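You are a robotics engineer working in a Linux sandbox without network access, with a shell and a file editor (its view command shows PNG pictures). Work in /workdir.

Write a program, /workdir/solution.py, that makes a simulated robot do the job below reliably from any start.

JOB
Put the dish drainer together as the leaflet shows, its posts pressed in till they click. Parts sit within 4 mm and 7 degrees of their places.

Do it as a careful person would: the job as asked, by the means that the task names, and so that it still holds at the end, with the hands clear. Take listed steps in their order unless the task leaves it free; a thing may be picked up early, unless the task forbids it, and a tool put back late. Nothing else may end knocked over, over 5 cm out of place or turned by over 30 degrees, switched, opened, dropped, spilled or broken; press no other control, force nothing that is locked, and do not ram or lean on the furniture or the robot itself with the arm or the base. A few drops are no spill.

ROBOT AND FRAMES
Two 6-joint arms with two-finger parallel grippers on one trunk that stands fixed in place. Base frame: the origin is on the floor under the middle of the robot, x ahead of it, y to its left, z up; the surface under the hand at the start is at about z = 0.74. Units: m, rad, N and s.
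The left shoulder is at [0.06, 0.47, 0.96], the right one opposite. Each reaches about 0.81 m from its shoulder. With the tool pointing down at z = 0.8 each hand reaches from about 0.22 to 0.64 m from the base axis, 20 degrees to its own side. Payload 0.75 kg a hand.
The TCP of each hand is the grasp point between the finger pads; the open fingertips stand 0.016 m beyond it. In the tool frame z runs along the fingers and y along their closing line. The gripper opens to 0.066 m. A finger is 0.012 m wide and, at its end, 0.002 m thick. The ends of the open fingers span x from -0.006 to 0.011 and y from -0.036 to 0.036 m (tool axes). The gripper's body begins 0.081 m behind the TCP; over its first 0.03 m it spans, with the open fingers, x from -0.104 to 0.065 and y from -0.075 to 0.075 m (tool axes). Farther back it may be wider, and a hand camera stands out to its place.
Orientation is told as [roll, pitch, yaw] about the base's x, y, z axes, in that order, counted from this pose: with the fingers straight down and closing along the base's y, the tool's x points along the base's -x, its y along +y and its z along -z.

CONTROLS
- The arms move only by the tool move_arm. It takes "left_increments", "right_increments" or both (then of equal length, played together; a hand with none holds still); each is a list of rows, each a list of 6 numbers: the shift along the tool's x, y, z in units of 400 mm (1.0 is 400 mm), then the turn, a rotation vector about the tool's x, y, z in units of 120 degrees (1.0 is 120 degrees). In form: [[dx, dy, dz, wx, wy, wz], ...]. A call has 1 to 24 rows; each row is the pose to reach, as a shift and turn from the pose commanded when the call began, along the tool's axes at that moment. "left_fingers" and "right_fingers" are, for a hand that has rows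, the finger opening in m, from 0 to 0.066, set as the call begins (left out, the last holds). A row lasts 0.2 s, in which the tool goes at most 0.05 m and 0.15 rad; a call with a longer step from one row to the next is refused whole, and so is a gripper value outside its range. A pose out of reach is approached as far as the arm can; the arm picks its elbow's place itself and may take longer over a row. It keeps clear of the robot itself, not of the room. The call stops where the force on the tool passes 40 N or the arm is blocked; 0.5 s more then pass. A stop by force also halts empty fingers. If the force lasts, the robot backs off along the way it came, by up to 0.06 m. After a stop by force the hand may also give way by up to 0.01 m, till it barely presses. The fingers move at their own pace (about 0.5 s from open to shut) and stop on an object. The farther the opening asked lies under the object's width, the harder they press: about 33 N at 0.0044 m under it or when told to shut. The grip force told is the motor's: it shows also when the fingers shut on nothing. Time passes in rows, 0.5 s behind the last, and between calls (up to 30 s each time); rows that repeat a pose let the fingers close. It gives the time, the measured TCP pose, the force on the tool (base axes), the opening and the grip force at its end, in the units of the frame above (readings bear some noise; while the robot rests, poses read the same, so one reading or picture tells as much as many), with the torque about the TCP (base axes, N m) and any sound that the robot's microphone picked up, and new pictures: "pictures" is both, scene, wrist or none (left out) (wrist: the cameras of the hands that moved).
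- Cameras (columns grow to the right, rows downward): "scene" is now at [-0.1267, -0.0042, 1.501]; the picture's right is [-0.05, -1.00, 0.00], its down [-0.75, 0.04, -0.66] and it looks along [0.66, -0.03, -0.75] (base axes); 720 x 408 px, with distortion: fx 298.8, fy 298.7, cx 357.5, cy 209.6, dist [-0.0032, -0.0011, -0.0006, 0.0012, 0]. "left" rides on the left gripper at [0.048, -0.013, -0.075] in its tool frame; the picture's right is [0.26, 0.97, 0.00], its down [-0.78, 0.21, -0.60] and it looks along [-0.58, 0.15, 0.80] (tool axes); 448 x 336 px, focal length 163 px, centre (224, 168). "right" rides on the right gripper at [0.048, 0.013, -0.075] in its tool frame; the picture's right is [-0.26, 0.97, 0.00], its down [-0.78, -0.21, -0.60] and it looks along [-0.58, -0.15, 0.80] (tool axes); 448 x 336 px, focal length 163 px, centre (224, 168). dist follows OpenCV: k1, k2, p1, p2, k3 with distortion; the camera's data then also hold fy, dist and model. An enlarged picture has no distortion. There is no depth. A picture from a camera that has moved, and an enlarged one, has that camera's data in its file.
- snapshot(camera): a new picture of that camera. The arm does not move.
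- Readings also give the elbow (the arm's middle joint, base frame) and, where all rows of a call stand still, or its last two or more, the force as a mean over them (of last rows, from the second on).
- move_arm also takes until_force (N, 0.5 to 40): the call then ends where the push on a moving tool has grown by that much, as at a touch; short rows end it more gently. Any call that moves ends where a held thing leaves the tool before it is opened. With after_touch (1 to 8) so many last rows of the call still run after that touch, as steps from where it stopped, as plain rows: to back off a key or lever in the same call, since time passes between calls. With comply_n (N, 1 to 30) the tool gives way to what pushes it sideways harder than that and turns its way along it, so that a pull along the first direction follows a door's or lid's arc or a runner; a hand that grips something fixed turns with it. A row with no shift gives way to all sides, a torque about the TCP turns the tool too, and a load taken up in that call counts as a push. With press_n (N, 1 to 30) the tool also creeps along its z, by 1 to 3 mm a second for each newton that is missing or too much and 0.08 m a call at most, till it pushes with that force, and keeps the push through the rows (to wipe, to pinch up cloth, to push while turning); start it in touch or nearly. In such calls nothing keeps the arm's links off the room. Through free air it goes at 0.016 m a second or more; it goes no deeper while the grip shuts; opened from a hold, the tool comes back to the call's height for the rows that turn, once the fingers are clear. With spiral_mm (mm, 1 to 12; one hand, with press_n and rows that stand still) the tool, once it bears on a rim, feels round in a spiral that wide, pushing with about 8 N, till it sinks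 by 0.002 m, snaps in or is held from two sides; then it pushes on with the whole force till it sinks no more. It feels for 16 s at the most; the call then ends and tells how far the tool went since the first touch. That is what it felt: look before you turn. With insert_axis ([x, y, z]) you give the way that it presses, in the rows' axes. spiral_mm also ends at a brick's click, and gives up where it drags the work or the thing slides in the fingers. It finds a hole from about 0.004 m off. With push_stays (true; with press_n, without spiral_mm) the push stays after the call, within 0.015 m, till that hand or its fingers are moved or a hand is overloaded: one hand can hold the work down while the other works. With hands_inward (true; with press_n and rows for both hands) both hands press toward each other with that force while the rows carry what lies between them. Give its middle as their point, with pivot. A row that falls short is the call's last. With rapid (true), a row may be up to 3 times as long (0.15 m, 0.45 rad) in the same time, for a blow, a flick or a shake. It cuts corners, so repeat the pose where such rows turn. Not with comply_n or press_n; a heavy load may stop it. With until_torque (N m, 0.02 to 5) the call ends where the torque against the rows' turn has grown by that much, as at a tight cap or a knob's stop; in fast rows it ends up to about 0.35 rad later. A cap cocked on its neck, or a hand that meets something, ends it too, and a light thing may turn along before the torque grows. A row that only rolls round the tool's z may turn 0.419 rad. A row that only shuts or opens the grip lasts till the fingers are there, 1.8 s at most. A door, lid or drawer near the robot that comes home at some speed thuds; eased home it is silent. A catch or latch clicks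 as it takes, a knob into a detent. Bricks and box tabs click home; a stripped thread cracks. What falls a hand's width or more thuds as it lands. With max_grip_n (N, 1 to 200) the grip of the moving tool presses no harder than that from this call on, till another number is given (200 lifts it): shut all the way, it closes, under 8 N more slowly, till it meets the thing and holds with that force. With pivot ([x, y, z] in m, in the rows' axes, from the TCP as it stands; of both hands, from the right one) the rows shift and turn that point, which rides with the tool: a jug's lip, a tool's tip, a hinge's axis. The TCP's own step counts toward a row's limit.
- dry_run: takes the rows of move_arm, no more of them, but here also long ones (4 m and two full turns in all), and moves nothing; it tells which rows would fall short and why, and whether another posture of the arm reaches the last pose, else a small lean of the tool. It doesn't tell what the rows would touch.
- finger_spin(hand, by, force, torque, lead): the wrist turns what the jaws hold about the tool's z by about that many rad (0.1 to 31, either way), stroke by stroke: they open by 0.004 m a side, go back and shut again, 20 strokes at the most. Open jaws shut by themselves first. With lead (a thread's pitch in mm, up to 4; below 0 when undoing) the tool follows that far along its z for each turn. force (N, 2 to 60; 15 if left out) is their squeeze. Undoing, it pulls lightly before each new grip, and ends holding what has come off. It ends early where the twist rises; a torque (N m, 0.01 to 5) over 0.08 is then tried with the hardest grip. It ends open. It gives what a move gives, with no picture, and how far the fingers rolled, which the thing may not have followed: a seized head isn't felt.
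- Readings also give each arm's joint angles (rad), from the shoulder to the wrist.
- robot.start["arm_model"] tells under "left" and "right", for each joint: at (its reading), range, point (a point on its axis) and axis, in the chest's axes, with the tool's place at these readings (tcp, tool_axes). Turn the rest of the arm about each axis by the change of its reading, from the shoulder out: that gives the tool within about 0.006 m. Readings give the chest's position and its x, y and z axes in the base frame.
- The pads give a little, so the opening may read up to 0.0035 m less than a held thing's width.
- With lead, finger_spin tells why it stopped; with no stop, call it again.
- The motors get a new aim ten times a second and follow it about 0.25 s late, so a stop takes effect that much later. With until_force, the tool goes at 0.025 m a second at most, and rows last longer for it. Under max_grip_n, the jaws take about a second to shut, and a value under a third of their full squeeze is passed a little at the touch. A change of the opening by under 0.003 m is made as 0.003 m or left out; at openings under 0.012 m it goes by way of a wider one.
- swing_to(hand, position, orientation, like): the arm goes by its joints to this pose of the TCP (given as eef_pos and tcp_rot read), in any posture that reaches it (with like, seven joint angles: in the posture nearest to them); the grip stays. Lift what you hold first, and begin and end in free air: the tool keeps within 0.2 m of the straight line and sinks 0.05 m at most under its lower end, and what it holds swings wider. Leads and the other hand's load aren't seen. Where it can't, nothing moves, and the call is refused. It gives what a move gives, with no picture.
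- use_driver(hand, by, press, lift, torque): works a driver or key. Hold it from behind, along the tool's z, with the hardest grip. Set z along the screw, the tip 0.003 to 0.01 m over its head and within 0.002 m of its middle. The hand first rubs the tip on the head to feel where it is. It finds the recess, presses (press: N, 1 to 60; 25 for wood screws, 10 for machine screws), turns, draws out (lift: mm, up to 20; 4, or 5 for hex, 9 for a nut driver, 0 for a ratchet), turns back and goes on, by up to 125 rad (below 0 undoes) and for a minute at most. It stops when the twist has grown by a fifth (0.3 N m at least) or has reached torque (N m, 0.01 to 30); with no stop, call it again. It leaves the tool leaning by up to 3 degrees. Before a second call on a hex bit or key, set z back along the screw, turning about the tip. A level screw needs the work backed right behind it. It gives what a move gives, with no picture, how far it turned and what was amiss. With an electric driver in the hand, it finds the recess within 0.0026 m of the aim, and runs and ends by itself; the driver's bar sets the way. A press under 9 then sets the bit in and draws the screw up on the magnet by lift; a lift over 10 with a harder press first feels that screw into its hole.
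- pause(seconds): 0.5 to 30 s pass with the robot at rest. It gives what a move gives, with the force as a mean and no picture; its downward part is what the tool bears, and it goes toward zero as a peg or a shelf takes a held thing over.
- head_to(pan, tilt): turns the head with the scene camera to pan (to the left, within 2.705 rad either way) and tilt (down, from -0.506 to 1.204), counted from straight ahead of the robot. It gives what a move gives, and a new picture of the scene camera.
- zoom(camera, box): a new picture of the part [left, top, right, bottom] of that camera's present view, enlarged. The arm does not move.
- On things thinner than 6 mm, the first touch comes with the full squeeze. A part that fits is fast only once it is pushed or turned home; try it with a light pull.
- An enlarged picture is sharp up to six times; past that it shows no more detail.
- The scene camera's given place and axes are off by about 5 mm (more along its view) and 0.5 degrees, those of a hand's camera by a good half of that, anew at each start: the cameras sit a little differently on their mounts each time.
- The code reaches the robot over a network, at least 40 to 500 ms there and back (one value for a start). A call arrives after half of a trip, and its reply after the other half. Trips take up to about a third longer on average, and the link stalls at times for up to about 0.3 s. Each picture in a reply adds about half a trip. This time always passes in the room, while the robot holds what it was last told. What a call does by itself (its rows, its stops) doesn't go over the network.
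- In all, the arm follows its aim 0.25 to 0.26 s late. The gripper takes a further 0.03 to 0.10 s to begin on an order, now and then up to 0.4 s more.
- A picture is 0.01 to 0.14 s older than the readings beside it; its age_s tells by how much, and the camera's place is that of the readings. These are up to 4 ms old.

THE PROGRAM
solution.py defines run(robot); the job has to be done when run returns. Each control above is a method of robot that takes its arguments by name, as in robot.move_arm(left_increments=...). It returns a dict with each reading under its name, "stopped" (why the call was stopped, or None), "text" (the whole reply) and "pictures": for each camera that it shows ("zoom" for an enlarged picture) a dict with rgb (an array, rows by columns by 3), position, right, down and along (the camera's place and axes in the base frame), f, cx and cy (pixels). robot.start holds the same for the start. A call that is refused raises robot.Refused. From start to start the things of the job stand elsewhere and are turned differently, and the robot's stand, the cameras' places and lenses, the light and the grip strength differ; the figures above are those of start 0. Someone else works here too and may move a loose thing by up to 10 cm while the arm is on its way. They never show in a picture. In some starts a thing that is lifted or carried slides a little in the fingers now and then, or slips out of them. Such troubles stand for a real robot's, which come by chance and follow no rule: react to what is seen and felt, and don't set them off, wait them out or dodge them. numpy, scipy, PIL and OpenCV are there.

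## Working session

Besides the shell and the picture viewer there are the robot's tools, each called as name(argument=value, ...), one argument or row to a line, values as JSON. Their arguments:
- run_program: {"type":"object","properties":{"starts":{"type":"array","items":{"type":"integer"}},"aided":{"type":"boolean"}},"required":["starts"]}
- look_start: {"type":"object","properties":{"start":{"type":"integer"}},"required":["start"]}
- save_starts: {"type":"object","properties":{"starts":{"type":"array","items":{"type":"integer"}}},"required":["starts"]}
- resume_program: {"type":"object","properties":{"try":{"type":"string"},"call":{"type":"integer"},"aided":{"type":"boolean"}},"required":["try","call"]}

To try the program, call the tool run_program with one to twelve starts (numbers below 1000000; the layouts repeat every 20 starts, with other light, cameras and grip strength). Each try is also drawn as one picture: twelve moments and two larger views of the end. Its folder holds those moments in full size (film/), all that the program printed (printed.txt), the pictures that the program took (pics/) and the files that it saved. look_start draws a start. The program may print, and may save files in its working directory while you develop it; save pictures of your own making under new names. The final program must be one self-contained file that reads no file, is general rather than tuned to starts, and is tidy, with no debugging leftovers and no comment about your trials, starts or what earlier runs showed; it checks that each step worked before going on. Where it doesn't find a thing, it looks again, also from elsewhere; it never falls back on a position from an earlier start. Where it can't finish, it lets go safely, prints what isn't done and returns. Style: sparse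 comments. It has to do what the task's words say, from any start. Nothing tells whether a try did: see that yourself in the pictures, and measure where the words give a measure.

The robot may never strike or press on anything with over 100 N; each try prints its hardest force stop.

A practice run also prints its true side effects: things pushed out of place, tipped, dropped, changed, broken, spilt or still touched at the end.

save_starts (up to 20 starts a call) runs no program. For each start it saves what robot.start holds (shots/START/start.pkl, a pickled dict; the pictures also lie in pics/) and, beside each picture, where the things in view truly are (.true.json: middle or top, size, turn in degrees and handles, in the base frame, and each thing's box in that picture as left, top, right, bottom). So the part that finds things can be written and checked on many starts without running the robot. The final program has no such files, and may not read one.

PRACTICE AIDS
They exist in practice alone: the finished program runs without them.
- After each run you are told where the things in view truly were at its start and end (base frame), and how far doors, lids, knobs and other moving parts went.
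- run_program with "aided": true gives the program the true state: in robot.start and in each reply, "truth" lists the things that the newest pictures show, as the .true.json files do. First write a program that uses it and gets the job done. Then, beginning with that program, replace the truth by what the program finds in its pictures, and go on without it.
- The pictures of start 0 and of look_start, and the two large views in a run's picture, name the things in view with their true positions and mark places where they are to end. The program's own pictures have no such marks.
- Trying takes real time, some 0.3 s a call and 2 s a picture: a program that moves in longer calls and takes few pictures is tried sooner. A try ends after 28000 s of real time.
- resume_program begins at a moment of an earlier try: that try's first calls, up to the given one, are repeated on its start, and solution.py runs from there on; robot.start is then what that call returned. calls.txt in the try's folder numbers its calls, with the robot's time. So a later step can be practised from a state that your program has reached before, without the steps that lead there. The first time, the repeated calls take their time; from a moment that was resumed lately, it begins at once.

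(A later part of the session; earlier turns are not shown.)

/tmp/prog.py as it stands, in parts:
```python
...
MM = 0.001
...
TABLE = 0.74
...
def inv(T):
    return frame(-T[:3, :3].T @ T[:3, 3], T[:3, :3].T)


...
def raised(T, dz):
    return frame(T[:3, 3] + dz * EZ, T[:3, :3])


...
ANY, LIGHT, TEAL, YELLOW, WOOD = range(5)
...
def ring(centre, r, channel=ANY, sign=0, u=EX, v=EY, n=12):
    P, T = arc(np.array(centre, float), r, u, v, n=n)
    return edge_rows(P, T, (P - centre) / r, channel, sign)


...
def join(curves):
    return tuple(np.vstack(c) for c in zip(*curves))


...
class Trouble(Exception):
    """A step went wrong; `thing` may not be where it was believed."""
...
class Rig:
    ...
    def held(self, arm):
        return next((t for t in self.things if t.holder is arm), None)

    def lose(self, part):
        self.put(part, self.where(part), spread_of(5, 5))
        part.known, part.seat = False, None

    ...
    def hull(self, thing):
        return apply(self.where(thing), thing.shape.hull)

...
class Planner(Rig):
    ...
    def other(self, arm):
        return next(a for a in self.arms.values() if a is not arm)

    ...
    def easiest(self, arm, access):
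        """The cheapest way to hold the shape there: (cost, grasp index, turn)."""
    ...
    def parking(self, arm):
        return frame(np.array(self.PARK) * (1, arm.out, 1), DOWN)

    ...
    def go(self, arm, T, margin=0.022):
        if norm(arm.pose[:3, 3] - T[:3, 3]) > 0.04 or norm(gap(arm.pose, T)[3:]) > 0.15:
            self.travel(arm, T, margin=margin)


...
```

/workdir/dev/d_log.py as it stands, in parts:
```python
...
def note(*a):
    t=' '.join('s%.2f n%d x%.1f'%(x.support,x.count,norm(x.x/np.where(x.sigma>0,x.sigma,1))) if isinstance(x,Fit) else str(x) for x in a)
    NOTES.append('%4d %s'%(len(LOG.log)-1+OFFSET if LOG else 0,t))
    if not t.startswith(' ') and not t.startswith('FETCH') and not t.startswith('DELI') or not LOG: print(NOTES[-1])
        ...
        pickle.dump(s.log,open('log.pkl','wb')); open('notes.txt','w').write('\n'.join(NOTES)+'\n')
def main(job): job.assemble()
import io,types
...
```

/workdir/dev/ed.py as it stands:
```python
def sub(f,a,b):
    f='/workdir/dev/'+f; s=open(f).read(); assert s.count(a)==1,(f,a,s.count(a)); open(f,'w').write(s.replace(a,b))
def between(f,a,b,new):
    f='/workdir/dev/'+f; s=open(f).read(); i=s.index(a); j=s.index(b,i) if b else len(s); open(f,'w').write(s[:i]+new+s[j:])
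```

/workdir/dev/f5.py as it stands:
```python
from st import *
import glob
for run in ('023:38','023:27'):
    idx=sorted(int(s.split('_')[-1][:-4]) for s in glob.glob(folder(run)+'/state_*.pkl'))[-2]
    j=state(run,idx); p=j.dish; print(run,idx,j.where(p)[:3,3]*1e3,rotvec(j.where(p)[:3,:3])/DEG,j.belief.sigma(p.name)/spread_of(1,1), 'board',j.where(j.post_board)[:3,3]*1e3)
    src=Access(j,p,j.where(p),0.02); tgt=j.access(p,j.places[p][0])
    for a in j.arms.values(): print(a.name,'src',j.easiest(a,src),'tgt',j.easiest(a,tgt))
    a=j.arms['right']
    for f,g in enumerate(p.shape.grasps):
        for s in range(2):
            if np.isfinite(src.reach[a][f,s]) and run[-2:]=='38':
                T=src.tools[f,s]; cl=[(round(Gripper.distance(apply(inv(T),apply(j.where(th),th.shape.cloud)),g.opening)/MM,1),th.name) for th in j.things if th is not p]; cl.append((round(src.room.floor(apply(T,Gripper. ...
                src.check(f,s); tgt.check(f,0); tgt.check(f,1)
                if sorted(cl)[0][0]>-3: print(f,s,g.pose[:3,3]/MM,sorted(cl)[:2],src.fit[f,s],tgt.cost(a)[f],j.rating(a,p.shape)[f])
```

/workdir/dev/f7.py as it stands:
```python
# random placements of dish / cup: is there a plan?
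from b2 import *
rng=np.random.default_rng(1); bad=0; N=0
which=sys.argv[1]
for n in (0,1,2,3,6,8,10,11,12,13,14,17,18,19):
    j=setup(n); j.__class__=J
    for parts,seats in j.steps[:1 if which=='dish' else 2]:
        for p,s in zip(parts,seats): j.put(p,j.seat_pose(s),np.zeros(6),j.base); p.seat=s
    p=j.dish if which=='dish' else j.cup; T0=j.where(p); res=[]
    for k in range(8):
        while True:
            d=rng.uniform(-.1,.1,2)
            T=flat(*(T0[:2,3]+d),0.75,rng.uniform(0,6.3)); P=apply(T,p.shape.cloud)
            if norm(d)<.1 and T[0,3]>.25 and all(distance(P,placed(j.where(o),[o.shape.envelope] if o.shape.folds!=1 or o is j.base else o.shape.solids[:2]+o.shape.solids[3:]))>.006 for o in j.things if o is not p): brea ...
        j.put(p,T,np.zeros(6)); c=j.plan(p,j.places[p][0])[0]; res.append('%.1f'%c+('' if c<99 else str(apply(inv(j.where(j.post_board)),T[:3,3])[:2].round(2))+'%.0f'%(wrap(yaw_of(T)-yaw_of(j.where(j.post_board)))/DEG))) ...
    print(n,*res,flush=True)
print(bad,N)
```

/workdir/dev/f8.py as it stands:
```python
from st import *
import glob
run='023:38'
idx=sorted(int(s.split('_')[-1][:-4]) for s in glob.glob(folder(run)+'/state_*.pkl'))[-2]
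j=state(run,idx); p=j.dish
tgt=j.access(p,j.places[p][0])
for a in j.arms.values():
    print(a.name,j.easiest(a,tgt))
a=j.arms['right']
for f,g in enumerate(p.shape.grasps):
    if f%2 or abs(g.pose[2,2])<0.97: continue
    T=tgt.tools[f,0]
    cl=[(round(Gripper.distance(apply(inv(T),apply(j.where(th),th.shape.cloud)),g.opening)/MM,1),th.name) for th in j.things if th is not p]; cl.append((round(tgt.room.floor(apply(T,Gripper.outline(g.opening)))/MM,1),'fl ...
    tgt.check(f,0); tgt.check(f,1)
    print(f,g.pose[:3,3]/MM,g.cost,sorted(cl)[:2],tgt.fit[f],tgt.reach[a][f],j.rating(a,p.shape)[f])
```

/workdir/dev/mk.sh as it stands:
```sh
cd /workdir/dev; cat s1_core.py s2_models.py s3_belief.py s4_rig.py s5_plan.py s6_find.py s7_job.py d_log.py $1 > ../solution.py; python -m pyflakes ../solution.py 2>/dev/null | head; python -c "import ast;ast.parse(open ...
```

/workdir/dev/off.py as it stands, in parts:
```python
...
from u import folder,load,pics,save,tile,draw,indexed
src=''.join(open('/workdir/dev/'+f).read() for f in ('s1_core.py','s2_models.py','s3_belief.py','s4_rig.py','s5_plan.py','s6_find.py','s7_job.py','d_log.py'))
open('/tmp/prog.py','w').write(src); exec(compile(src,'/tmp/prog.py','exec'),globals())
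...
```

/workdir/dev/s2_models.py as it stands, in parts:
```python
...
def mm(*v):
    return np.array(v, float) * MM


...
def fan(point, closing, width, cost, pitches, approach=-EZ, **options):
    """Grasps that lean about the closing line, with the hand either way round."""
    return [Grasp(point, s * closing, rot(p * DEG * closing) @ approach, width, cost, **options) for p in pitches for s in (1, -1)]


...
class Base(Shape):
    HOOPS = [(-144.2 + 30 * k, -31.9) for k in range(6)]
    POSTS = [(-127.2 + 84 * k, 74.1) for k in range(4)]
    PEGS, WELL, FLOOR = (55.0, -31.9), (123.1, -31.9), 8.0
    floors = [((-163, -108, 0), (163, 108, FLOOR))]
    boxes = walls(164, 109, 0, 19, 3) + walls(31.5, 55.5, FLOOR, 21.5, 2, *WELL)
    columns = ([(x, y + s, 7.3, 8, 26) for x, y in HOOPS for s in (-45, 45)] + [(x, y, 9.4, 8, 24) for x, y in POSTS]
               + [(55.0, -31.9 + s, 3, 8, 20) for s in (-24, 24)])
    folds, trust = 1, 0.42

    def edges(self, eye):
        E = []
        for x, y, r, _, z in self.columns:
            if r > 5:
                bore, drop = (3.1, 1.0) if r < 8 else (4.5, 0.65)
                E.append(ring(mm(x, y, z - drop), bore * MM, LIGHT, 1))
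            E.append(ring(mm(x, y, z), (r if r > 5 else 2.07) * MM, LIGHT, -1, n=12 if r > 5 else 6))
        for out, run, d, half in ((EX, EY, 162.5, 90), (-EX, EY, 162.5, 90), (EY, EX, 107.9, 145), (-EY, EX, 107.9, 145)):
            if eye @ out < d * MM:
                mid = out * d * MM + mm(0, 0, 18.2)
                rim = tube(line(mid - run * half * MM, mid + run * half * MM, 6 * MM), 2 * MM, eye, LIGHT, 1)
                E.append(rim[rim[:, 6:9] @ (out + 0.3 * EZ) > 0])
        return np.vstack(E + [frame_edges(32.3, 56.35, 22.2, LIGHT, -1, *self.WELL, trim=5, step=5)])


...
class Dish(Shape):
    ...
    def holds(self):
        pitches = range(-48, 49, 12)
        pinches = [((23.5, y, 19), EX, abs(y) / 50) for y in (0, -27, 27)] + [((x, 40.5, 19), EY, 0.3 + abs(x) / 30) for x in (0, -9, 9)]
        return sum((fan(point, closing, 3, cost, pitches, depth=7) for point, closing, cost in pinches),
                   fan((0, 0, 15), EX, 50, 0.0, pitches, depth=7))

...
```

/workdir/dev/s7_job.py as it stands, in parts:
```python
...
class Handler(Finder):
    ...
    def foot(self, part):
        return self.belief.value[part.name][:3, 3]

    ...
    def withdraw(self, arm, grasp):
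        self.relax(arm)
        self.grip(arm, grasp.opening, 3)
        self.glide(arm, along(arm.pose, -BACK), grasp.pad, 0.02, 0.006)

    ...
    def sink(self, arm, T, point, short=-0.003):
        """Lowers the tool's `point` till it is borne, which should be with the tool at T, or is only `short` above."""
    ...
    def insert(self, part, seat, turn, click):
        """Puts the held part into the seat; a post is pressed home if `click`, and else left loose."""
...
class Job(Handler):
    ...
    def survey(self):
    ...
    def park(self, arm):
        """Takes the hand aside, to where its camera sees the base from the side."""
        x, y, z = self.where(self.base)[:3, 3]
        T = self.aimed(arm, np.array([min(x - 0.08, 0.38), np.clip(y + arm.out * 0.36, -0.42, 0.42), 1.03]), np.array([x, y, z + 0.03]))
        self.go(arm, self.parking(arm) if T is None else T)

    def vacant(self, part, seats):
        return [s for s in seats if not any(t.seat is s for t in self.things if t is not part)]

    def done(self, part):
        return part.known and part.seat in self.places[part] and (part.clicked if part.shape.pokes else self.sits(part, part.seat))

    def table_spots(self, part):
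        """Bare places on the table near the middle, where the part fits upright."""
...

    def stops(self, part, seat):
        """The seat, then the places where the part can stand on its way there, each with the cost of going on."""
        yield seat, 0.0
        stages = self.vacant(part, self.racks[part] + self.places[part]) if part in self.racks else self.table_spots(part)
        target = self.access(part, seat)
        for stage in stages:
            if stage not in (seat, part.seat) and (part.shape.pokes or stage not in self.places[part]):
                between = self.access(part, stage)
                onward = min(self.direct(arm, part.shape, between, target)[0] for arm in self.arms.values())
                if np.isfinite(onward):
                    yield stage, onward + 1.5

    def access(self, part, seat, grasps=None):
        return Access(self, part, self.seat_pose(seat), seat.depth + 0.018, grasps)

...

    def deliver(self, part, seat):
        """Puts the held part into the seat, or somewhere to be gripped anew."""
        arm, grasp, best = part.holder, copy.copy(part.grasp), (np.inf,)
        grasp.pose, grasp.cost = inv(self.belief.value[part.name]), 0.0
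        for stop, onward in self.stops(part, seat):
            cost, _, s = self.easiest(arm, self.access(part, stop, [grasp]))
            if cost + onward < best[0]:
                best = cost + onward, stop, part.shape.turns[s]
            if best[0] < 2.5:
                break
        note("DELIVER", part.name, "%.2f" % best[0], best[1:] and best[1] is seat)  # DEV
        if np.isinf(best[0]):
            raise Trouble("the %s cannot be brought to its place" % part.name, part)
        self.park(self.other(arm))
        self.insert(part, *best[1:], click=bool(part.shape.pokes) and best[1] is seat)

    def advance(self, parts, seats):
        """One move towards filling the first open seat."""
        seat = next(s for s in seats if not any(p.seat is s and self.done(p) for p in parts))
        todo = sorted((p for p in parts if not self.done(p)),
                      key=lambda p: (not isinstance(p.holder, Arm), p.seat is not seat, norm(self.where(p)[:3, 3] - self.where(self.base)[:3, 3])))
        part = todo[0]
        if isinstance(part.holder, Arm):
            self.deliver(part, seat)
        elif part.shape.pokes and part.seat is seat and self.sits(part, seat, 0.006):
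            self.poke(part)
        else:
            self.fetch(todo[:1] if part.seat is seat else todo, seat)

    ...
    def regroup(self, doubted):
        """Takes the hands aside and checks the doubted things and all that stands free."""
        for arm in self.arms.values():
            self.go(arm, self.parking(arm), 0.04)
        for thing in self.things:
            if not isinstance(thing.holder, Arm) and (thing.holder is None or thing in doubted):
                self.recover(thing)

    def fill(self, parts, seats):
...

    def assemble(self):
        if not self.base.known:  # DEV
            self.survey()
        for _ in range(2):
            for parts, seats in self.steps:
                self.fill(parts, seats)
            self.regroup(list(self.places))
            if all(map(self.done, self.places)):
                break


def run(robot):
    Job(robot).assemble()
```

```bash
cd /workdir/dev; cat > e1.py <<'E'
from ed import *
sub('s2_models.py','''    columns = ([(x, y + s, 7.3, 8, 26) for x, y in HOOPS for s in (-45, 45)] + [(x, y, 9.4, 8, 24) for x, y in POSTS]
               + [(55.0, -31.9 + s, 3, 8, 20) for s in (-24, 24)])
''','''    columns = [(x, y + s, 7.3, 8, 26) for x, y in HOOPS for s in (-45, 45)] + [(x, y, 9.4, 8, 24) for x, y in POSTS]
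''')
sub('s2_models.py','''        E = []
        for x, y, r, _, z in self.columns:
            if r > 5:
                bore, drop = (3.1, 1.0) if r < 8 else (4.5, 0.65)
                E.append(ring(mm(x, y, z - drop), bore * MM, LIGHT, 1))
            E.append(ring(mm(x, y, z), (r if r > 5 else 2.07) * MM, LIGHT, -1, n=12 if r > 5 else 6))
''','''        E = [ring(mm(*self.PEGS, 20) + mm(0, s, 0), 2.07 * MM, LIGHT, -1, n=6) for s in (-24, 24)]
        for x, y, r, _, z in self.columns:
            bore, drop = (3.1, 1.0) if r < 8 else (4.5, 0.65)
            E += [ring(mm(x, y, z - drop), bore * MM, LIGHT, 1), ring(mm(x, y, z), r * MM, LIGHT, -1)]
''')
sub('s2_models.py',"fan(point, closing, 3, cost, pitches, depth=7) for","fan(point, closing, 3, cost, pitches, depth=7, slack=6.5) for")
E
python e1.py; python f8.py | head -12; (python b2.py 0 1 2 3 4 5 6 7 8 9 > /tmp/a.txt &  python b2.py 10 11 12 13 14 15 16 17 18 19 > /tmp/b.txt; wait; cat /tmp/a.txt /tmp/b.txt)
```

```text
left (np.float64(0.3001009573129892), np.int64(80), np.int64(1))
right (np.float64(0.3000172427067531), np.int64(80), np.int64(1))
6 [ 0.   -1.48 22.47] 0.0587755102040815 [(np.float64(-13.2), 'hoop 1'), (np.float64(-3.2), 'base')] [inf inf] [0.02 0.02] 0.0587755102040815
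8 [ 0. -3. 22.] 0.0 [(np.float64(-13.3), 'hoop 1'), (np.float64(-2.9), 'base')] [inf inf] [0. 0.] 0.0
10 [ 0.   -4.39 21.22] 0.0587755102040815 [(np.float64(-13.4), 'hoop 1'), (np.float64(-2.9), 'base')] [inf inf] [0.02 0.02] 0.0587755102040815
24 [23.5  -1.48 26.47] 0.0587755102040815 [(np.float64(-0.2), 'base'), (np.float64(8.9), 'floor')] [inf inf] [0.02 0.02] 0.6587755102040814
26 [23.5 -3.  26. ] 0.0 [(np.float64(0.1), 'base'), (np.float64(10.0), 'floor')] [inf inf] [0. 0.] 0.6
28 [23.5  -4.39 25.22] 0.0587755102040815 [(np.float64(0.1), 'base'), (np.float64(9.2), 'floor')] [inf inf] [0.02 0.27] 0.6587755102040814
42 [ 23.5  -28.48  26.47] 0.5987755102040815 [(np.float64(-0.5), 'base'), (np.float64(8.9), 'floor')] [inf inf] [0.02 0.02] 0.5987755102040815
44 [ 23.5 -30.   26. ] 0.54 [(np.float64(0.0), 'base'), (np.float64(10.0), 'floor')] [inf inf] [0.   0.01] inf
46 [ 23.5  -31.39  25.22] 0.5987755102040815 [(np.float64(0.0), 'base'), (np.float64(9.2), 'floor')] [inf inf] [0.03 0.97] inf
60 [23.5  25.52 26.47] 0.5987755102040815 [(np.float64(-0.4), 'base'), (np.float64(8.9), 'floor')] [inf inf] [0.01 0.02] inf
0  h:L10 h:L30 h:L10 h:L10 h:L10 h:L10 s:R12w c:R12 d:R20 d:R10 p:R40>b p:L40 p:R40>b p:L40 p:R40 p:R25 4s
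1  h:L10 h:L30 h:L30 h:L30 h:L10 h:L10 s:R0w c:R0 d:R0 d:R0 p:R40>b p:L10 p:R40 p:R20 p:R5 5s
2  h:L10 h:L30 h:L30 h:L10 h:L10 h:L10 s:R0w c:R0 d:R0 d:R0 p:R50 p:R30 p:R15 p:R0 4s
3  h:L10 h:L30 h:L30 h:L30 h:L10 h:L10 s:R0w c:R0 d:R0 d:R0 p:R45 p:R25 p:R5 p:R0 5s
4  h:L10 h:L30 h:L30 h:L30 h:L30 h:L30 s:R0w c:R0 d:R10 d:R0 p:R35>b p:L40 p:R50 p:R35 p:R20 7s
5  h:L10 h:L10 h:L10 h:L10 h:L10 h:L30 s:R12w c:R12 d:R20 d:R10 p:R25>b p:L30 p:R25>b p:L30 p:R40 p:R25 5s
6  h:L10 h:L30 h:L30 h:L30 h:L10 h:L10 s:R0w c:R0 d:R0 d:R0 p:R50 p:R30 p:R10 p:R0 5s
7  h:L30 h:L30 h:L10 h:L10 h:L10 h:L10 s:R0w>[0.21 0.  ] s:L0w c:R0>[0.21 0.  ] c:L0 d:L30 d:L30 p:L45 p:R35 p:R15 p:R0 7s
8  h:L10 h:L30 h:L30 h:L10 h:L10 h:L10 s:R0w c:R0 d:R0 d:R0 p:R35>b p:L10 p:R35 p:R20 p:R10 5s
9  h:L30 h:L30 h:L30 h:L30 h:L30 h:L10 s:R24w c:R24 d:R50 d:R30 p:R35 p:R20 p:R5 p:R0 4s
10  h:L30 h:L30 h:L30 h:L10 h:L10 h:L10 s:R12w c:R0 d:R20 d:R10 p:R40>b p:L50 p:R60 p:R40 p:R25 5s
11  h:L10 h:L30 h:L30 h:L30 h:L30 h:L30 s:R0w c:R0 d:R0 d:R0 p:R45 p:R30 p:R15 p:R0 6s
12  h:L10 h:L30 h:L30 h:L30 h:L30 h:L10 s:R0w c:R0 d:R0 d:R0 p:R25>b p:L30 p:R40 p:R25 p:R10 6s
13  h:L10 h:L30 h:L30 h:L30 h:L30 h:L10 s:R0w c:R0 d:R0 d:R0 p:R40>b p:L15 p:R40 p:R20 p:R5 5s
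14  h:L10 h:L30 h:L30 h:L10 h:L10 h:L10 s:R12w c:R0 d:R0 d:R0 p:R40>b p:L15 p:R40 p:R20 p:R5 5s
15  h:L10 h:L30 h:L30 h:L30 h:L30 h:L30 s:R0w c:R0 d:R10 d:R0 p:R35>b p:L40 p:R50 p:R35 p:R20 7s
16  h:L10 h:L30 h:L10 h:L10 h:L10 h:L10 s:R12w c:R0 d:R10 d:R0 p:R30>b p:L5 p:R50 p:R30 p:R15 5s
17  h:L10 h:L30 h:L30 h:L10 h:L10 h:L10 s:R0w c:R0 d:R0 d:R0 p:R40>b p:L15 p:R40 p:R20 p:R5 6s
18  h:L10 h:L30 h:L30 h:L30 h:L30 h:L10 s:R12w c:R0 d:R0 d:R0 p:R50 p:R30 p:R10 p:R0 6s
19  h:L10 h:L30 h:L30 h:L10 h:L10 h:L10 s:R0w c:R0 d:R10 d:R0 p:R30>b p:L40 p:R50 p:R35 p:R20 5s
```

```bash
cd /workdir/dev; cat > e2.py <<'E'
from ed import *
f='s7_job.py'
sub(f,'''    def stops(self, part, seat):
        """The seat, then the places where the part can stand on its way there, each with the cost of going on."""
        yield seat, 0.0
        stages = self.vacant(part, self.racks[part] + self.places[part]) if part in self.racks else self.table_spots(part)
        target = self.access(part, seat)
        for stage in stages:
            if stage not in (seat, part.seat) and (part.shape.pokes or stage not in self.places[part]):
''','''    def stages(self, part):
        """Where the part can stand for a while."""
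        if part not in self.racks:
            return self.table_spots(part)
        return self.vacant(part, self.racks[part] + (self.places[part] if part.shape.pokes else []))

    def stops(self, part, seat):
        """The seat, then the places where the part can stand on its way there, each with the cost of going on."""
        yield seat, 0.0
        target = self.access(part, seat)
        for stage in self.stages(part):
            if stage not in (seat, part.seat):
''')
between(f,'    def deliver(self, part, seat):','    def advance(','''    def choose(self, part, stops):
        """The cheapest of the stops for the part as it is held, and the turn of the part there."""
        grasp, best = copy.copy(part.grasp), (np.inf,)
        grasp.pose, grasp.cost = inv(self.belief.value[part.name]), 0.0
        for stop, onward in stops:
            cost, _, s = self.easiest(part.holder, self.access(part, stop, [grasp]))
            if cost + onward < best[0]:
                best = cost + onward, stop, part.shape.turns[s]
            if best[0] < 2.5:
                break
        note("DELIVER", part.name, "%.2f" % best[0], best[1:] and best[1] in self.places[part])  # DEV
        if np.isinf(best[0]):
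            raise Trouble("the %s cannot be brought to its place" % part.name, part)
        return best[1:]

    def deliver(self, part, seat):
        """Puts the held part into the seat, or somewhere to be gripped anew."""
        stop, turn = self.choose(part, self.stops(part, seat))
        self.park(self.other(part.holder))
        self.insert(part, stop, turn, click=bool(part.shape.pokes) and stop is seat)

''')
between(f,'    def assemble(self):','def run(robot)','''    def assemble(self):
        if not self.base.known:  # DEV
            self.survey()
        for _ in range(3):
            for parts, seats in self.steps:
                self.fill(parts, seats)
            self.regroup(list(self.places))
            if all(map(self.done, self.places)):
                break

    def set_down(self, part):
        """Leaves a held part in a free place, or else lowers it till it is borne."""
        arm = part.holder
        try:
            self.insert(part, *self.choose(part, [(stage, 0.0) for stage in self.stages(part)]), click=False)
        except Trouble:
            if part.holder is arm:
                self.sink(arm, raised(arm.pose, TABLE - self.hull(part)[:, 2].min()), self.foot(part))
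                self.lose(part)
                self.withdraw(arm, part.grasp)

    def stand_down(self):
        for arm in self.arms.values():
            try:
                if self.held(arm):
                    self.set_down(self.held(arm))
                self.go(arm, self.parking(arm), 0.04)
            except (Trouble, self.robot.Refused) as trouble:
                print("The %s hand stays where it is: %s." % (arm.name, trouble))

    def work(self):
        try:
            self.assemble()
        except (Trouble, self.robot.Refused) as trouble:
            print("Stopped: %s." % trouble)
        self.stand_down()
        left = [part.name for part in self.places if not self.done(part)]
        print("Not done: %s." % ", ".join(left) if left else "The dish drainer is put together.")


''')
sub(f,'Job(robot).assemble()','Job(robot).work()')
sub('d_log.py','def main(job): job.assemble()','def main(job): job.work()')
E
python e2.py; sed -n '/def stages/,/def access/p' s7_job.py; tail -5 s7_job.py; sh mk.sh; python b2.py 0 7; python f5.py | grep -v "^[0-9]* [01] "
```

```text
    def stages(self, part):
        """Where the part can stand for a while."""
        if part not in self.racks:
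            return self.table_spots(part)
        return self.vacant(part, self.racks[part] + (self.places[part] if part.shape.pokes else []))

    def stops(self, part, seat):
        """The seat, then the places where the part can stand on its way there, each with the cost of going on."""
        yield seat, 0.0
        target = self.access(part, seat)
        for stage in self.stages(part):
            if stage not in (seat, part.seat):
                between = self.access(part, stage)
                onward = min(self.direct(arm, part.shape, between, target)[0] for arm in self.arms.values())
                if np.isfinite(onward):
                    yield stage, onward + 1.5

    def access(self, part, seat, grasps=None):
        print("Not done: %s." % ", ".join(left) if left else "The dish drainer is put together.")


def run(robot):
    Job(robot).work()
0  h:L10 h:L30 h:L10 h:L10 h:L10 h:L10 s:R12w c:R12 d:R20 d:R10 p:R40>b p:L40 p:R40>b p:L40 p:R40 p:R25 4s
7  h:L30 h:L30 h:L10 h:L10 h:L10 h:L10 s:R0w>[0.21 0.  ] s:L0w c:R0>[0.21 0.  ] c:L0 d:L30 d:L30 p:L45 p:R35 p:R15 p:R0 6s
023:38 509 [ 447.49 -255.1   749.7 ] [   1.11   -1.69 -176.86] [2.72 2.77 1.38 0.36 0.45 0.39] board [ 425.76 -321.76  739.8 ]
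left src (np.float64(inf), np.int64(0), np.int64(0)) tgt (np.float64(0.3001009573129892), np.int64(80), np.int64(1))
right src (np.float64(1.5927495433164793), np.int64(57), np.int64(1)) tgt (np.float64(0.3000172427067531), np.int64(80), np.int64(1))
023:27 449 [ 356.8  -200.05  747.3 ] [-0.07 -0.11 87.36] [2.7  2.65 1.44 0.44 0.29 0.34] board [ 432.47 -188.86  740.05]
left src (np.float64(inf), np.int64(0), np.int64(0)) tgt (np.float64(0.30000006281316893), np.int64(81), np.int64(0))
right src (np.float64(0.20929472850917033), np.int64(26), np.int64(1)) tgt (np.float64(inf), np.int64(0), np.int64(0))
```

```bash
cd /workdir/dev; python b2.py v 18 | grep -i "sponge"; python f7.py dish 2>&1 | tail -16
```

```text
FETCH sponge dish right 2.34 lean 12 [-1.48 40.5  26.47]
DELIVER sponge dish 0.01 True
PLACED sponge dish [0. 0. 0.]
0 0.4 0.5 0.4 2.3 0.4 0.4 0.4 1.3
1 0.3 0.4 2.4 2.4 2.4 0.3 4.5 0.3
2 0.4 0.3 0.3 0.3 1.4 0.3 0.3 0.3
3 0.3 0.3 inf[-0.    0.01]106 0.3 inf[0.01 0.02]-117 1.3 inf[-0.02  0.02]-114 0.3
6 0.3 0.3 0.3 0.3 1.9 0.3 0.3 1.7
8 0.4 0.3 0.3 0.3 0.3 0.3 0.3 0.3
10 0.4 0.4 0.4 0.8 0.4 0.5 0.4 0.4
11 0.3 0.3 0.3 1.1 0.3 0.3 0.3 0.3
12 0.3 2.7 0.3 0.3 0.3 0.3 0.3 0.3
13 0.3 1.4 0.3 0.3 0.4 0.3 0.4 0.3
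14 0.3 0.5 0.3 4.2 0.5 0.6 0.3 0.3
17 0.4 0.3 0.3 0.6 0.3 1.2 0.5 0.3
18 0.3 0.9 0.6 1.2 0.3 1.0 2.4 inf[-0.01  0.04]92
19 0.3 0.3 0.3 0.3 1.8 0.3 0.3 0.3
4 112
```

run_program(
  starts=[47,58,46,48,51,52,56,57,59,50],
)

```text
start 47: the simulator could not run this start; take another

start 58: the program ran to its end; ended at 1363 s after 867 calls; force stops 0; side effects: none; picture: runs/024_start58/film.png
truly, at the start (base frame, m): drainer base middle [0.399, 0.018, 0.753], turned -98.0 degrees; plate hoop middle [0.41, 0.425, 0.794], turned -90.0 degrees; plate hoop middle [0.41, 0.389, 0.794], turned -90.0 degrees; plate hoop middle [0.41, 0.353, 0.794], turned -90.0 degrees; plate hoop middle [0.41, 0.317, 0.794], turned -90.0 degrees; plate hoop middle [0.41, 0.281, 0.794], turned -90.0 degrees; plate hoop middle [0.41, 0.245, 0.794], turned -90.0 degrees; teal cutlery cup middle [0.421, -0.419, 0.79], turned 149.0 degrees; cup divider middle [0.401, -0.232, 0.8], turned -90.0 degrees; cup divider middle [0.349, -0.232, 0.8], turned -90.0 degrees; yellow sponge dish middle [0.444, -0.253, 0.763], turned -177.0 degrees; teal glass post middle [0.506, -0.235, 0.807], turned -90.0 degrees; teal glass post middle [0.507, -0.291, 0.807], turned -90.0 degrees; teal glass post middle [0.507, -0.347, 0.807], turned -90.0 degrees; teal glass post middle [0.507, -0.403, 0.807], turned -90.0 degrees; hoop board middle [0.41, 0.335, 0.758], turned -90.0 degrees
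truly, at the end (base frame, m): drainer base middle [0.398, 0.017, 0.753], turned -98.0 degrees; plate hoop middle [0.387, 0.163, 0.792], turned -98.0 degrees; plate hoop middle [0.383, 0.134, 0.792], turned 82.0 degrees; plate hoop middle [0.379, 0.104, 0.792], turned 82.0 degrees; plate hoop middle [0.374, 0.074, 0.792], turned 81.0 degrees; plate hoop middle [0.37, 0.044, 0.792], turned 82.0 degrees; plate hoop middle [0.366, 0.015, 0.792], turned 82.0 degrees; teal cutlery cup middle [0.35, -0.1, 0.788], turned -98.0 degrees; cup divider middle [0.367, -0.102, 0.802], turned 82.0 degrees; cup divider middle [0.332, -0.097, 0.802], turned 82.0 degrees; yellow sponge dish middle [0.359, -0.033, 0.761], turned -98.0 degrees; teal glass post middle [0.49, 0.131, 0.806], turned 45.0 degrees; teal glass post middle [0.478, 0.048, 0.806], turned 60.0 degrees; teal glass post middle [0.466, -0.035, 0.806], turned 134.0 degrees; teal glass post middle [0.454, -0.118, 0.806], turned 132.0 degrees; hoop board middle [0.409, 0.333, 0.758], turned -90.0 degrees
  89 PLACED hoop 1 [ 0.19 -0.11  0.76]
 146 PLACED hoop 2 [ 0.61 -0.07  0.19]
 205 PLACED hoop 3 [ 0.47 -0.08  0.16]
 265 PLACED hoop 4 [ 0.35 -0.12  0.28]
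 328 PLACED hoop 5 [ 0.14 -0.08  0.2 ]
 383 PLACED hoop 6 [0.93 0.2  0.5 ]
 384 TROUBLE no hand can bring the sponge dish to its place
 392 TROUBLE no hand can bring the sponge dish to its place
 442 PLACED sponge dish [ 1.17 -0.18  0.2 ]
 488 PLACED cutlery cup [ 0.79 -0.1   0.41]
 548 PLACED divider 2 [0.27 0.56 0.29]
 610 PLACED divider 1 [0.24 0.1  0.27]
 668 PLACED post 1 [0.63 0.32 0.14]
 730 PLACED post 2 [0.09 0.11 0.29]
 784 PLACED post 3 [0.79 0.37 0.51]
 847 PLACED post 4 [0.22 0.23 0.46]
The dish drainer is put together.
 867 cpu 225 calls 868

start 46: the program ran to its end; ended at 1369 s after 835 calls; force stops 0; side effects: none; picture: runs/024_start46/film.png
truly, at the start (base frame, m): drainer base middle [0.396, 0.013, 0.753], turned -98.0 degrees; plate hoop middle [0.389, 0.428, 0.794], turned -95.0 degrees; plate hoop middle [0.385, 0.393, 0.794], turned -95.0 degrees; plate hoop middle [0.382, 0.357, 0.794], turned -95.0 degrees; plate hoop middle [0.379, 0.321, 0.794], turned -95.0 degrees; plate hoop middle [0.375, 0.285, 0.794], turned -95.0 degrees; plate hoop middle [0.372, 0.249, 0.794], turned -95.0 degrees; teal cutlery cup middle [0.324, -0.37, 0.79], turned 1.0 degrees; cup divider middle [0.401, -0.241, 0.8], turned -85.0 degrees; cup divider middle [0.349, -0.245, 0.8], turned -85.0 degrees; yellow sponge dish middle [0.446, -0.421, 0.763], turned 8.0 degrees; teal glass post middle [0.506, -0.235, 0.807], turned -85.0 degrees; teal glass post middle [0.511, -0.291, 0.807], turned -85.0 degrees; teal glass post middle [0.515, -0.347, 0.807], turned -85.0 degrees; teal glass post middle [0.519, -0.403, 0.807], turned -85.0 degrees; hoop board middle [0.38, 0.339, 0.758], turned -95.0 degrees
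truly, at the end (base frame, m): drainer base middle [0.395, 0.012, 0.753], turned -98.0 degrees; plate hoop middle [0.384, 0.159, 0.792], turned 82.0 degrees; plate hoop middle [0.38, 0.129, 0.792], turned 82.0 degrees; plate hoop middle [0.375, 0.099, 0.792], turned 82.0 degrees; plate hoop middle [0.371, 0.07, 0.792], turned 82.0 degrees; plate hoop middle [0.367, 0.04, 0.792], turned 82.0 degrees; plate hoop middle [0.363, 0.01, 0.792], turned -98.0 degrees; teal cutlery cup middle [0.346, -0.106, 0.788], turned 82.0 degrees; cup divider middle [0.363, -0.108, 0.802], turned -98.0 degrees; cup divider middle [0.33, -0.103, 0.802], turned -98.0 degrees; yellow sponge dish middle [0.356, -0.038, 0.761], turned 82.0 degrees; teal glass post middle [0.486, 0.127, 0.806], turned 40.0 degrees; teal glass post middle [0.474, 0.044, 0.806], turned 61.0 degrees; teal glass post middle [0.463, -0.04, 0.806], turned 103.0 degrees; teal glass post middle [0.451, -0.123, 0.806], turned 122.0 degrees; hoop board middle [0.381, 0.338, 0.758], turned -96.0 degrees
  90 PLACED hoop 1 [0.22 0.01 0.15]
 148 PLACED hoop 2 [ 0.67 -0.19  1.56]
 205 PLACED hoop 3 [ 0.18 -0.12  0.33]
 261 PLACED hoop 4 [0.48 0.04 0.14]
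 319 PLACED hoop 5 [0.82 0.04 0.32]
 376 PLACED hoop 6 [ 1.   -0.11  1.01]
 421 PLACED sponge dish [ 0.8  -0.12  0.39]
 467 PLACED cutlery cup [ 0.85 -0.56  0.56]
 528 PLACED divider 2 [0.14 0.47 0.4 ]
 586 PLACED divider 1 [0.37 0.37 0.31]
 638 PLACED post 1 [0.53 0.24 0.32]
 695 PLACED post 2 [ 0.36 -0.07  0.15]
 753 PLACED post 3 [ 0.21 -0.03  0.36]
 815 PLACED post 4 [0.29 0.07 0.52]
The dish drainer is put together.
 835 cpu 220 calls 836

start 48: the program ran to its end; ended at 1422 s after 907 calls; force stops 0; side effects: none; picture: runs/024_start48/film.png
truly, at the start (base frame, m): drainer base middle [0.421, 0.016, 0.753], turned -84.0 degrees; plate hoop middle [0.417, 0.429, 0.794], turned -96.0 degrees; plate hoop middle [0.413, 0.393, 0.794], turned -96.0 degrees; plate hoop middle [0.41, 0.358, 0.794], turned -96.0 degrees; plate hoop middle [0.406, 0.322, 0.794], turned -96.0 degrees; plate hoop middle [0.402, 0.286, 0.794], turned -96.0 degrees; plate hoop middle [0.399, 0.25, 0.794], turned -96.0 degrees; teal cutlery cup middle [0.29, -0.378, 0.787], turned 170.0 degrees; cup divider middle [0.403, -0.244, 0.8], turned -89.0 degrees; cup divider middle [0.351, -0.244, 0.8], turned -89.0 degrees; yellow sponge dish middle [0.423, -0.434, 0.763], turned -142.0 degrees; teal glass post middle [0.508, -0.245, 0.807], turned -89.0 degrees; teal glass post middle [0.509, -0.301, 0.807], turned -89.0 degrees; teal glass post middle [0.51, -0.357, 0.807], turned -89.0 degrees; teal glass post middle [0.51, -0.413, 0.807], turned -89.0 degrees; hoop board middle [0.408, 0.34, 0.758], turned -96.0 degrees
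truly, at the end (base frame, m): drainer base middle [0.421, 0.016, 0.753], turned -84.0 degrees; plate hoop middle [0.375, 0.155, 0.792], turned 96.0 degrees; plate hoop middle [0.378, 0.125, 0.792], turned 96.0 degrees; plate hoop middle [0.381, 0.095, 0.792], turned 96.0 degrees; plate hoop middle [0.385, 0.063, 0.792], turned 96.0 degrees; plate hoop middle [0.387, 0.035, 0.792], turned 96.0 degrees; plate hoop middle [0.39, 0.005, 0.792], turned 96.0 degrees; teal cutlery cup middle [0.403, -0.11, 0.788], turned 96.0 degrees; cup divider middle [0.42, -0.109, 0.802], turned -84.0 degrees; cup divider middle [0.387, -0.112, 0.802], turned 96.0 degrees; yellow sponge dish middle [0.396, -0.043, 0.761], turned 96.0 degrees; teal glass post middle [0.482, 0.149, 0.806], turned 46.0 degrees; teal glass post middle [0.491, 0.065, 0.806], turned 46.0 degrees; teal glass post middle [0.499, -0.018, 0.806], turned 109.0 degrees; teal glass post middle [0.508, -0.102, 0.806], turned -54.0 degrees; hoop board middle [0.408, 0.338, 0.758], turned -96.0 degrees
  87 PLACED hoop 1 [ 0.48 -0.02  0.13]
 145 PLACED hoop 2 [ 0.28 -0.03  0.07]
 206 PLACED hoop 3 [ 1.15 -0.03  2.24]
 264 PLACED hoop 4 [ 0.43 -0.04  0.24]
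 322 PLACED hoop 5 [ 0.25 -0.05  0.3 ]
 380 PLACED hoop 6 [ 0.61 -0.09  0.72]
 431 PLACED sponge dish [ 0.98 -0.52  0.23]
 475 PLACED cutlery cup [ 0.51 -0.52  0.17]
 540 PLACED divider 2 [0.16 0.22 0.27]
 600 PLACED divider 1 [0.27 0.01 0.26]
 652 PLACED post 1 [0.1  0.5  0.23]
 709 PLACED post 1 [0.42 0.26 0.11]
 764 PLACED post 2 [ 0.49 -0.19  0.07]
 828 PLACED post 3 [ 0.21 -0.06  0.33]
 888 PLACED post 4 [ 0.12 -0.66  0.63]
The dish drainer is put together.
 907 cpu 223 calls 908

start 51: the simulator could not run this start; take another

start 52: the program ran to its end; ended at 1643 s after 893 calls; force stops 0; side effects: none; picture: runs/024_start52/film.png
truly, at the start (base frame, m): drainer base middle [0.442, 0.025, 0.753], turned -92.0 degrees; plate hoop middle [0.405, 0.422, 0.794], turned -88.0 degrees; plate hoop middle [0.406, 0.386, 0.794], turned -88.0 degrees; plate hoop middle [0.407, 0.35, 0.794], turned -88.0 degrees; plate hoop middle [0.408, 0.314, 0.794], turned -88.0 degrees; plate hoop middle [0.409, 0.278, 0.794], turned -88.0 degrees; plate hoop middle [0.41, 0.242, 0.794], turned -88.0 degrees; teal cutlery cup middle [0.352, -0.425, 0.79], turned 143.0 degrees; cup divider middle [0.402, -0.214, 0.8], turned -86.0 degrees; cup divider middle [0.35, -0.218, 0.8], turned -86.0 degrees; yellow sponge dish middle [0.409, -0.299, 0.763], turned -86.0 degrees; teal glass post middle [0.507, -0.209, 0.807], turned -86.0 degrees; teal glass post middle [0.511, -0.265, 0.807], turned -86.0 degrees; teal glass post middle [0.516, -0.321, 0.807], turned -86.0 degrees; teal glass post middle [0.52, -0.377, 0.807], turned -86.0 degrees; post board middle [0.429, -0.301, 0.754], turned -86.0 degrees
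truly, at the end (base frame, m): drainer base middle [0.442, 0.025, 0.753], turned -92.0 degrees; plate hoop middle [0.415, 0.169, 0.792], turned -92.0 degrees; plate hoop middle [0.414, 0.137, 0.792], turned -92.0 degrees; plate hoop middle [0.413, 0.109, 0.792], turned 88.0 degrees; plate hoop middle [0.412, 0.077, 0.792], turned 88.0 degrees; plate hoop middle [0.411, 0.049, 0.792], turned 88.0 degrees; plate hoop middle [0.41, 0.019, 0.792], turned 88.0 degrees; teal cutlery cup middle [0.407, -0.098, 0.788], turned 88.0 degrees; cup divider middle [0.424, -0.098, 0.802], turned 88.0 degrees; cup divider middle [0.39, -0.097, 0.802], turned 89.0 degrees; yellow sponge dish middle [0.409, -0.03, 0.761], turned -92.0 degrees; teal glass post middle [0.52, 0.148, 0.806], turned -126.0 degrees; teal glass post middle [0.518, 0.064, 0.806], turned 39.0 degrees; teal glass post middle [0.515, -0.02, 0.806], turned 88.0 degrees; teal glass post middle [0.513, -0.104, 0.806], turned -82.0 degrees; hoop board middle [0.407, 0.332, 0.758], turned -88.0 degrees
  88 PLACED hoop 1 [ 0.42 -0.1   0.32]
 146 PLACED hoop 2 [0.19 0.01 0.07]
 204 PLACED hoop 3 [1.8  0.01 2.1 ]
 260 PLACED hoop 4 [1.11 0.03 0.43]
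 317 PLACED hoop 5 [ 0.43 -0.2   2.47]
 368 PLACED hoop 6 [ 0.33 -0.2   0.26]
 411 PLACED sponge dish [ 0.86 -0.53  0.89]
 457 PLACED cutlery cup [0.27 0.02 0.34]
 515 PLACED divider 2 [0.33 0.55 0.33]
 575 PLACED divider 1 [0.42 0.32 0.18]
 629 PLACED post 1 [0.09 0.22 0.13]
 690 PLACED post 1 [ 0.09 -0.05  0.31]
 752 PLACED post 2 [ 0.14 -0.08  0.02]
 815 PLACED post 3 [0.22 0.15 0.07]
 873 PLACED post 4 [0.26 0.22 0.2 ]
The dish drainer is put together.
 893 cpu 224 calls 894

start 56: the program ran to its end; ended at 1813 s after 936 calls; force stops 0; side effects: none; picture: runs/024_start56/film.png
truly, at the start (base frame, m): drainer base middle [0.396, 0.1, 0.753], turned -90.0 degrees; plate hoop middle [0.41, 0.525, 0.794], turned -90.0 degrees; plate hoop middle [0.41, 0.489, 0.794], turned -90.0 degrees; plate hoop middle [0.41, 0.453, 0.794], turned -90.0 degrees; plate hoop middle [0.41, 0.417, 0.794], turned -90.0 degrees; plate hoop middle [0.41, 0.381, 0.794], turned -90.0 degrees; plate hoop middle [0.41, 0.345, 0.794], turned -90.0 degrees; teal cutlery cup middle [0.339, -0.333, 0.79], turned 118.0 degrees; cup divider middle [0.405, -0.127, 0.8], turned -89.0 degrees; cup divider middle [0.353, -0.129, 0.8], turned -89.0 degrees; yellow sponge dish middle [0.45, -0.332, 0.763], turned 164.0 degrees; teal glass post middle [0.51, -0.128, 0.807], turned -89.0 degrees; teal glass post middle [0.511, -0.184, 0.807], turned -89.0 degrees; teal glass post middle [0.512, -0.24, 0.807], turned -89.0 degrees; teal glass post middle [0.514, -0.296, 0.807], turned -89.0 degrees; post board middle [0.427, -0.215, 0.754], turned -89.0 degrees
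truly, at the end (base frame, m): drainer base middle [0.396, 0.099, 0.753], turned -90.0 degrees; plate hoop middle [0.365, 0.243, 0.792], turned 90.0 degrees; plate hoop middle [0.365, 0.212, 0.792], turned 90.0 degrees; plate hoop middle [0.365, 0.184, 0.792], turned -90.0 degrees; plate hoop middle [0.364, 0.152, 0.792], turned 90.0 degrees; plate hoop middle [0.364, 0.124, 0.792], turned -90.0 degrees; plate hoop middle [0.364, 0.093, 0.792], turned 90.0 degrees; teal cutlery cup middle [0.364, -0.025, 0.788], turned 90.0 degrees; cup divider middle [0.381, -0.024, 0.802], turned 90.0 degrees; cup divider middle [0.348, -0.025, 0.802], turned -90.0 degrees; yellow sponge dish middle [0.364, 0.044, 0.761], turned 89.0 degrees; teal glass post middle [0.471, 0.225, 0.806], turned -19.0 degrees; teal glass post middle [0.47, 0.141, 0.806], turned 30.0 degrees; teal glass post middle [0.47, 0.057, 0.806], turned 44.0 degrees; teal glass post middle [0.47, -0.027, 0.806], turned -54.0 degrees; hoop board middle [0.41, 0.434, 0.758], turned -90.0 degrees
  86 PLACED hoop 1 [ 0.61 -0.15  0.69]
 121 PLACED hoop 2 [ 1.28 -0.01  0.41]
 121 TROUBLE the hoop 2 binds in its seat
 186 PLACED hoop 2 [ 1.73 -0.03  1.04]
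 241 PLACED hoop 3 [ 0.16 -0.17  0.49]
 296 PLACED hoop 4 [ 0.97 -0.04  1.95]
 353 PLACED hoop 5 [1.59 0.01 1.29]
 411 PLACED hoop 6 [ 0.55 -0.17  0.93]
 459 PLACED sponge dish [ 1.21 -0.    0.54]
 499 PLACED cutlery cup [ 0.41 -0.37  0.64]
 559 PLACED divider 2 [0.52 0.79 0.11]
 622 PLACED divider 1 [0.33 0.56 0.42]
 675 PLACED post 1 [0.33 0.55 0.04]
 735 PLACED post 1 [0.41 0.36 0.13]
 797 PLACED post 2 [ 0.38 -0.52  0.21]
 859 PLACED post 3 [ 0.2  -0.05  0.14]
 917 PLACED post 4 [0.04 0.16 0.24]
The dish drainer is put together.
 936 cpu 231 calls 937

start 57: the simulator could not run this start; take another

start 59: the simulator could not run this start; take another

start 50: the program ran to its end; ended at 1982 s after 1184 calls; force stops 0; side effects: none; picture: runs/024_start50/film.png
truly, at the start (base frame, m): drainer base middle [0.527, 0.012, 0.753], turned -93.0 degrees; plate hoop middle [0.526, 0.426, 0.794], turned -89.0 degrees; plate hoop middle [0.527, 0.39, 0.794], turned -89.0 degrees; plate hoop middle [0.527, 0.354, 0.794], turned -89.0 degrees; plate hoop middle [0.528, 0.318, 0.794], turned -89.0 degrees; plate hoop middle [0.529, 0.282, 0.794], turned -89.0 degrees; plate hoop middle [0.529, 0.246, 0.794], turned -89.0 degrees; teal cutlery cup middle [0.453, -0.419, 0.79], turned 165.0 degrees; cup divider middle [0.503, -0.213, 0.8], turned -92.0 degrees; cup divider middle [0.451, -0.211, 0.8], turned -92.0 degrees; yellow sponge dish middle [0.389, -0.296, 0.761], turned 68.0 degrees; teal glass post middle [0.608, -0.22, 0.807], turned -92.0 degrees; teal glass post middle [0.606, -0.276, 0.807], turned -92.0 degrees; teal glass post middle [0.604, -0.332, 0.807], turned -92.0 degrees; teal glass post middle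 [0.602, -0.388, 0.807], turned -92.0 degrees; folded teal t-shirt middle [0.505, -0.755, 0.771], turned -89.0 degrees
truly, at the end (base frame, m): drainer base middle [0.521, 0.005, 0.753], turned -94.0 degrees; plate hoop middle [0.499, 0.15, 0.792], turned -94.0 degrees; plate hoop middle [0.497, 0.12, 0.792], turned -94.0 degrees; plate hoop middle [0.495, 0.09, 0.792], turned -94.0 degrees; plate hoop middle [0.493, 0.06, 0.792], turned -94.0 degrees; plate hoop middle [0.491, 0.03, 0.792], turned -94.0 degrees; plate hoop middle [0.488, -0.002, 0.792], turned -94.0 degrees; teal cutlery cup middle [0.48, -0.116, 0.788], turned -94.0 degrees; cup divider middle [0.497, -0.118, 0.802], turned 86.0 degrees; cup divider middle [0.463, -0.115, 0.802], turned -94.0 degrees; yellow sponge dish middle [0.485, -0.048, 0.761], turned -93.0 degrees; teal glass post middle [0.603, 0.125, 0.806], turned 9.0 degrees; teal glass post middle [0.597, 0.042, 0.806], turned 13.0 degrees; teal glass post middle [0.516, -0.271, 0.758], turned -171.0 degrees; teal glass post middle [0.553, -0.417, 0.808], turned -99.0 degrees; post board middle [0.472, -0.33, 0.754], turned -92.0 degrees
  89 PLACED hoop 1 [ 0.24 -0.05  0.23]
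 146 PLACED hoop 2 [0.42 0.01 0.21]
 204 PLACED hoop 3 [0.64 0.11 0.3 ]
 261 PLACED hoop 4 [0.35 0.02 0.17]
 316 PLACED hoop 5 [ 0.63 -0.01  0.48]
 371 PLACED hoop 6 [0.23 0.19 1.86]
 412 PLACED sponge dish [ 1.11 -0.19  0.3 ]
 453 PLACED cutlery cup [ 1.04 -0.48  0.2 ]
 520 PLACED divider 2 [0.62 0.02 0.23]
 588 PLACED divider 1 [1.2  0.18 0.44]
 660 PLACED post 1 [0.25 0.68 0.24]
 721 PLACED post 1 [ 0.3  -0.18  0.33]
 794 TROUBLE the post 2 is not seen in its place
 983 TROUBLE the post 3 is not seen in the hand
1111 TROUBLE the post board has been moved
1120 FOUND post board [ 0.47 -0.33  0.74] [ -0.03   0.02 -91.4 ]
1125 TROUBLE the post 3 is not seen in the hand
1135 TROUBLE the post 3 is not seen in the hand
1145 TROUBLE the post 3 is not seen in the hand
1155 TROUBLE the post 3 is not seen in the hand
1165 TROUBLE the post 3 is not seen in the hand
Stopped: the post 3 is not seen in the hand.
Not done: post 3, post 4.
1184 cpu 263 calls 1185
```

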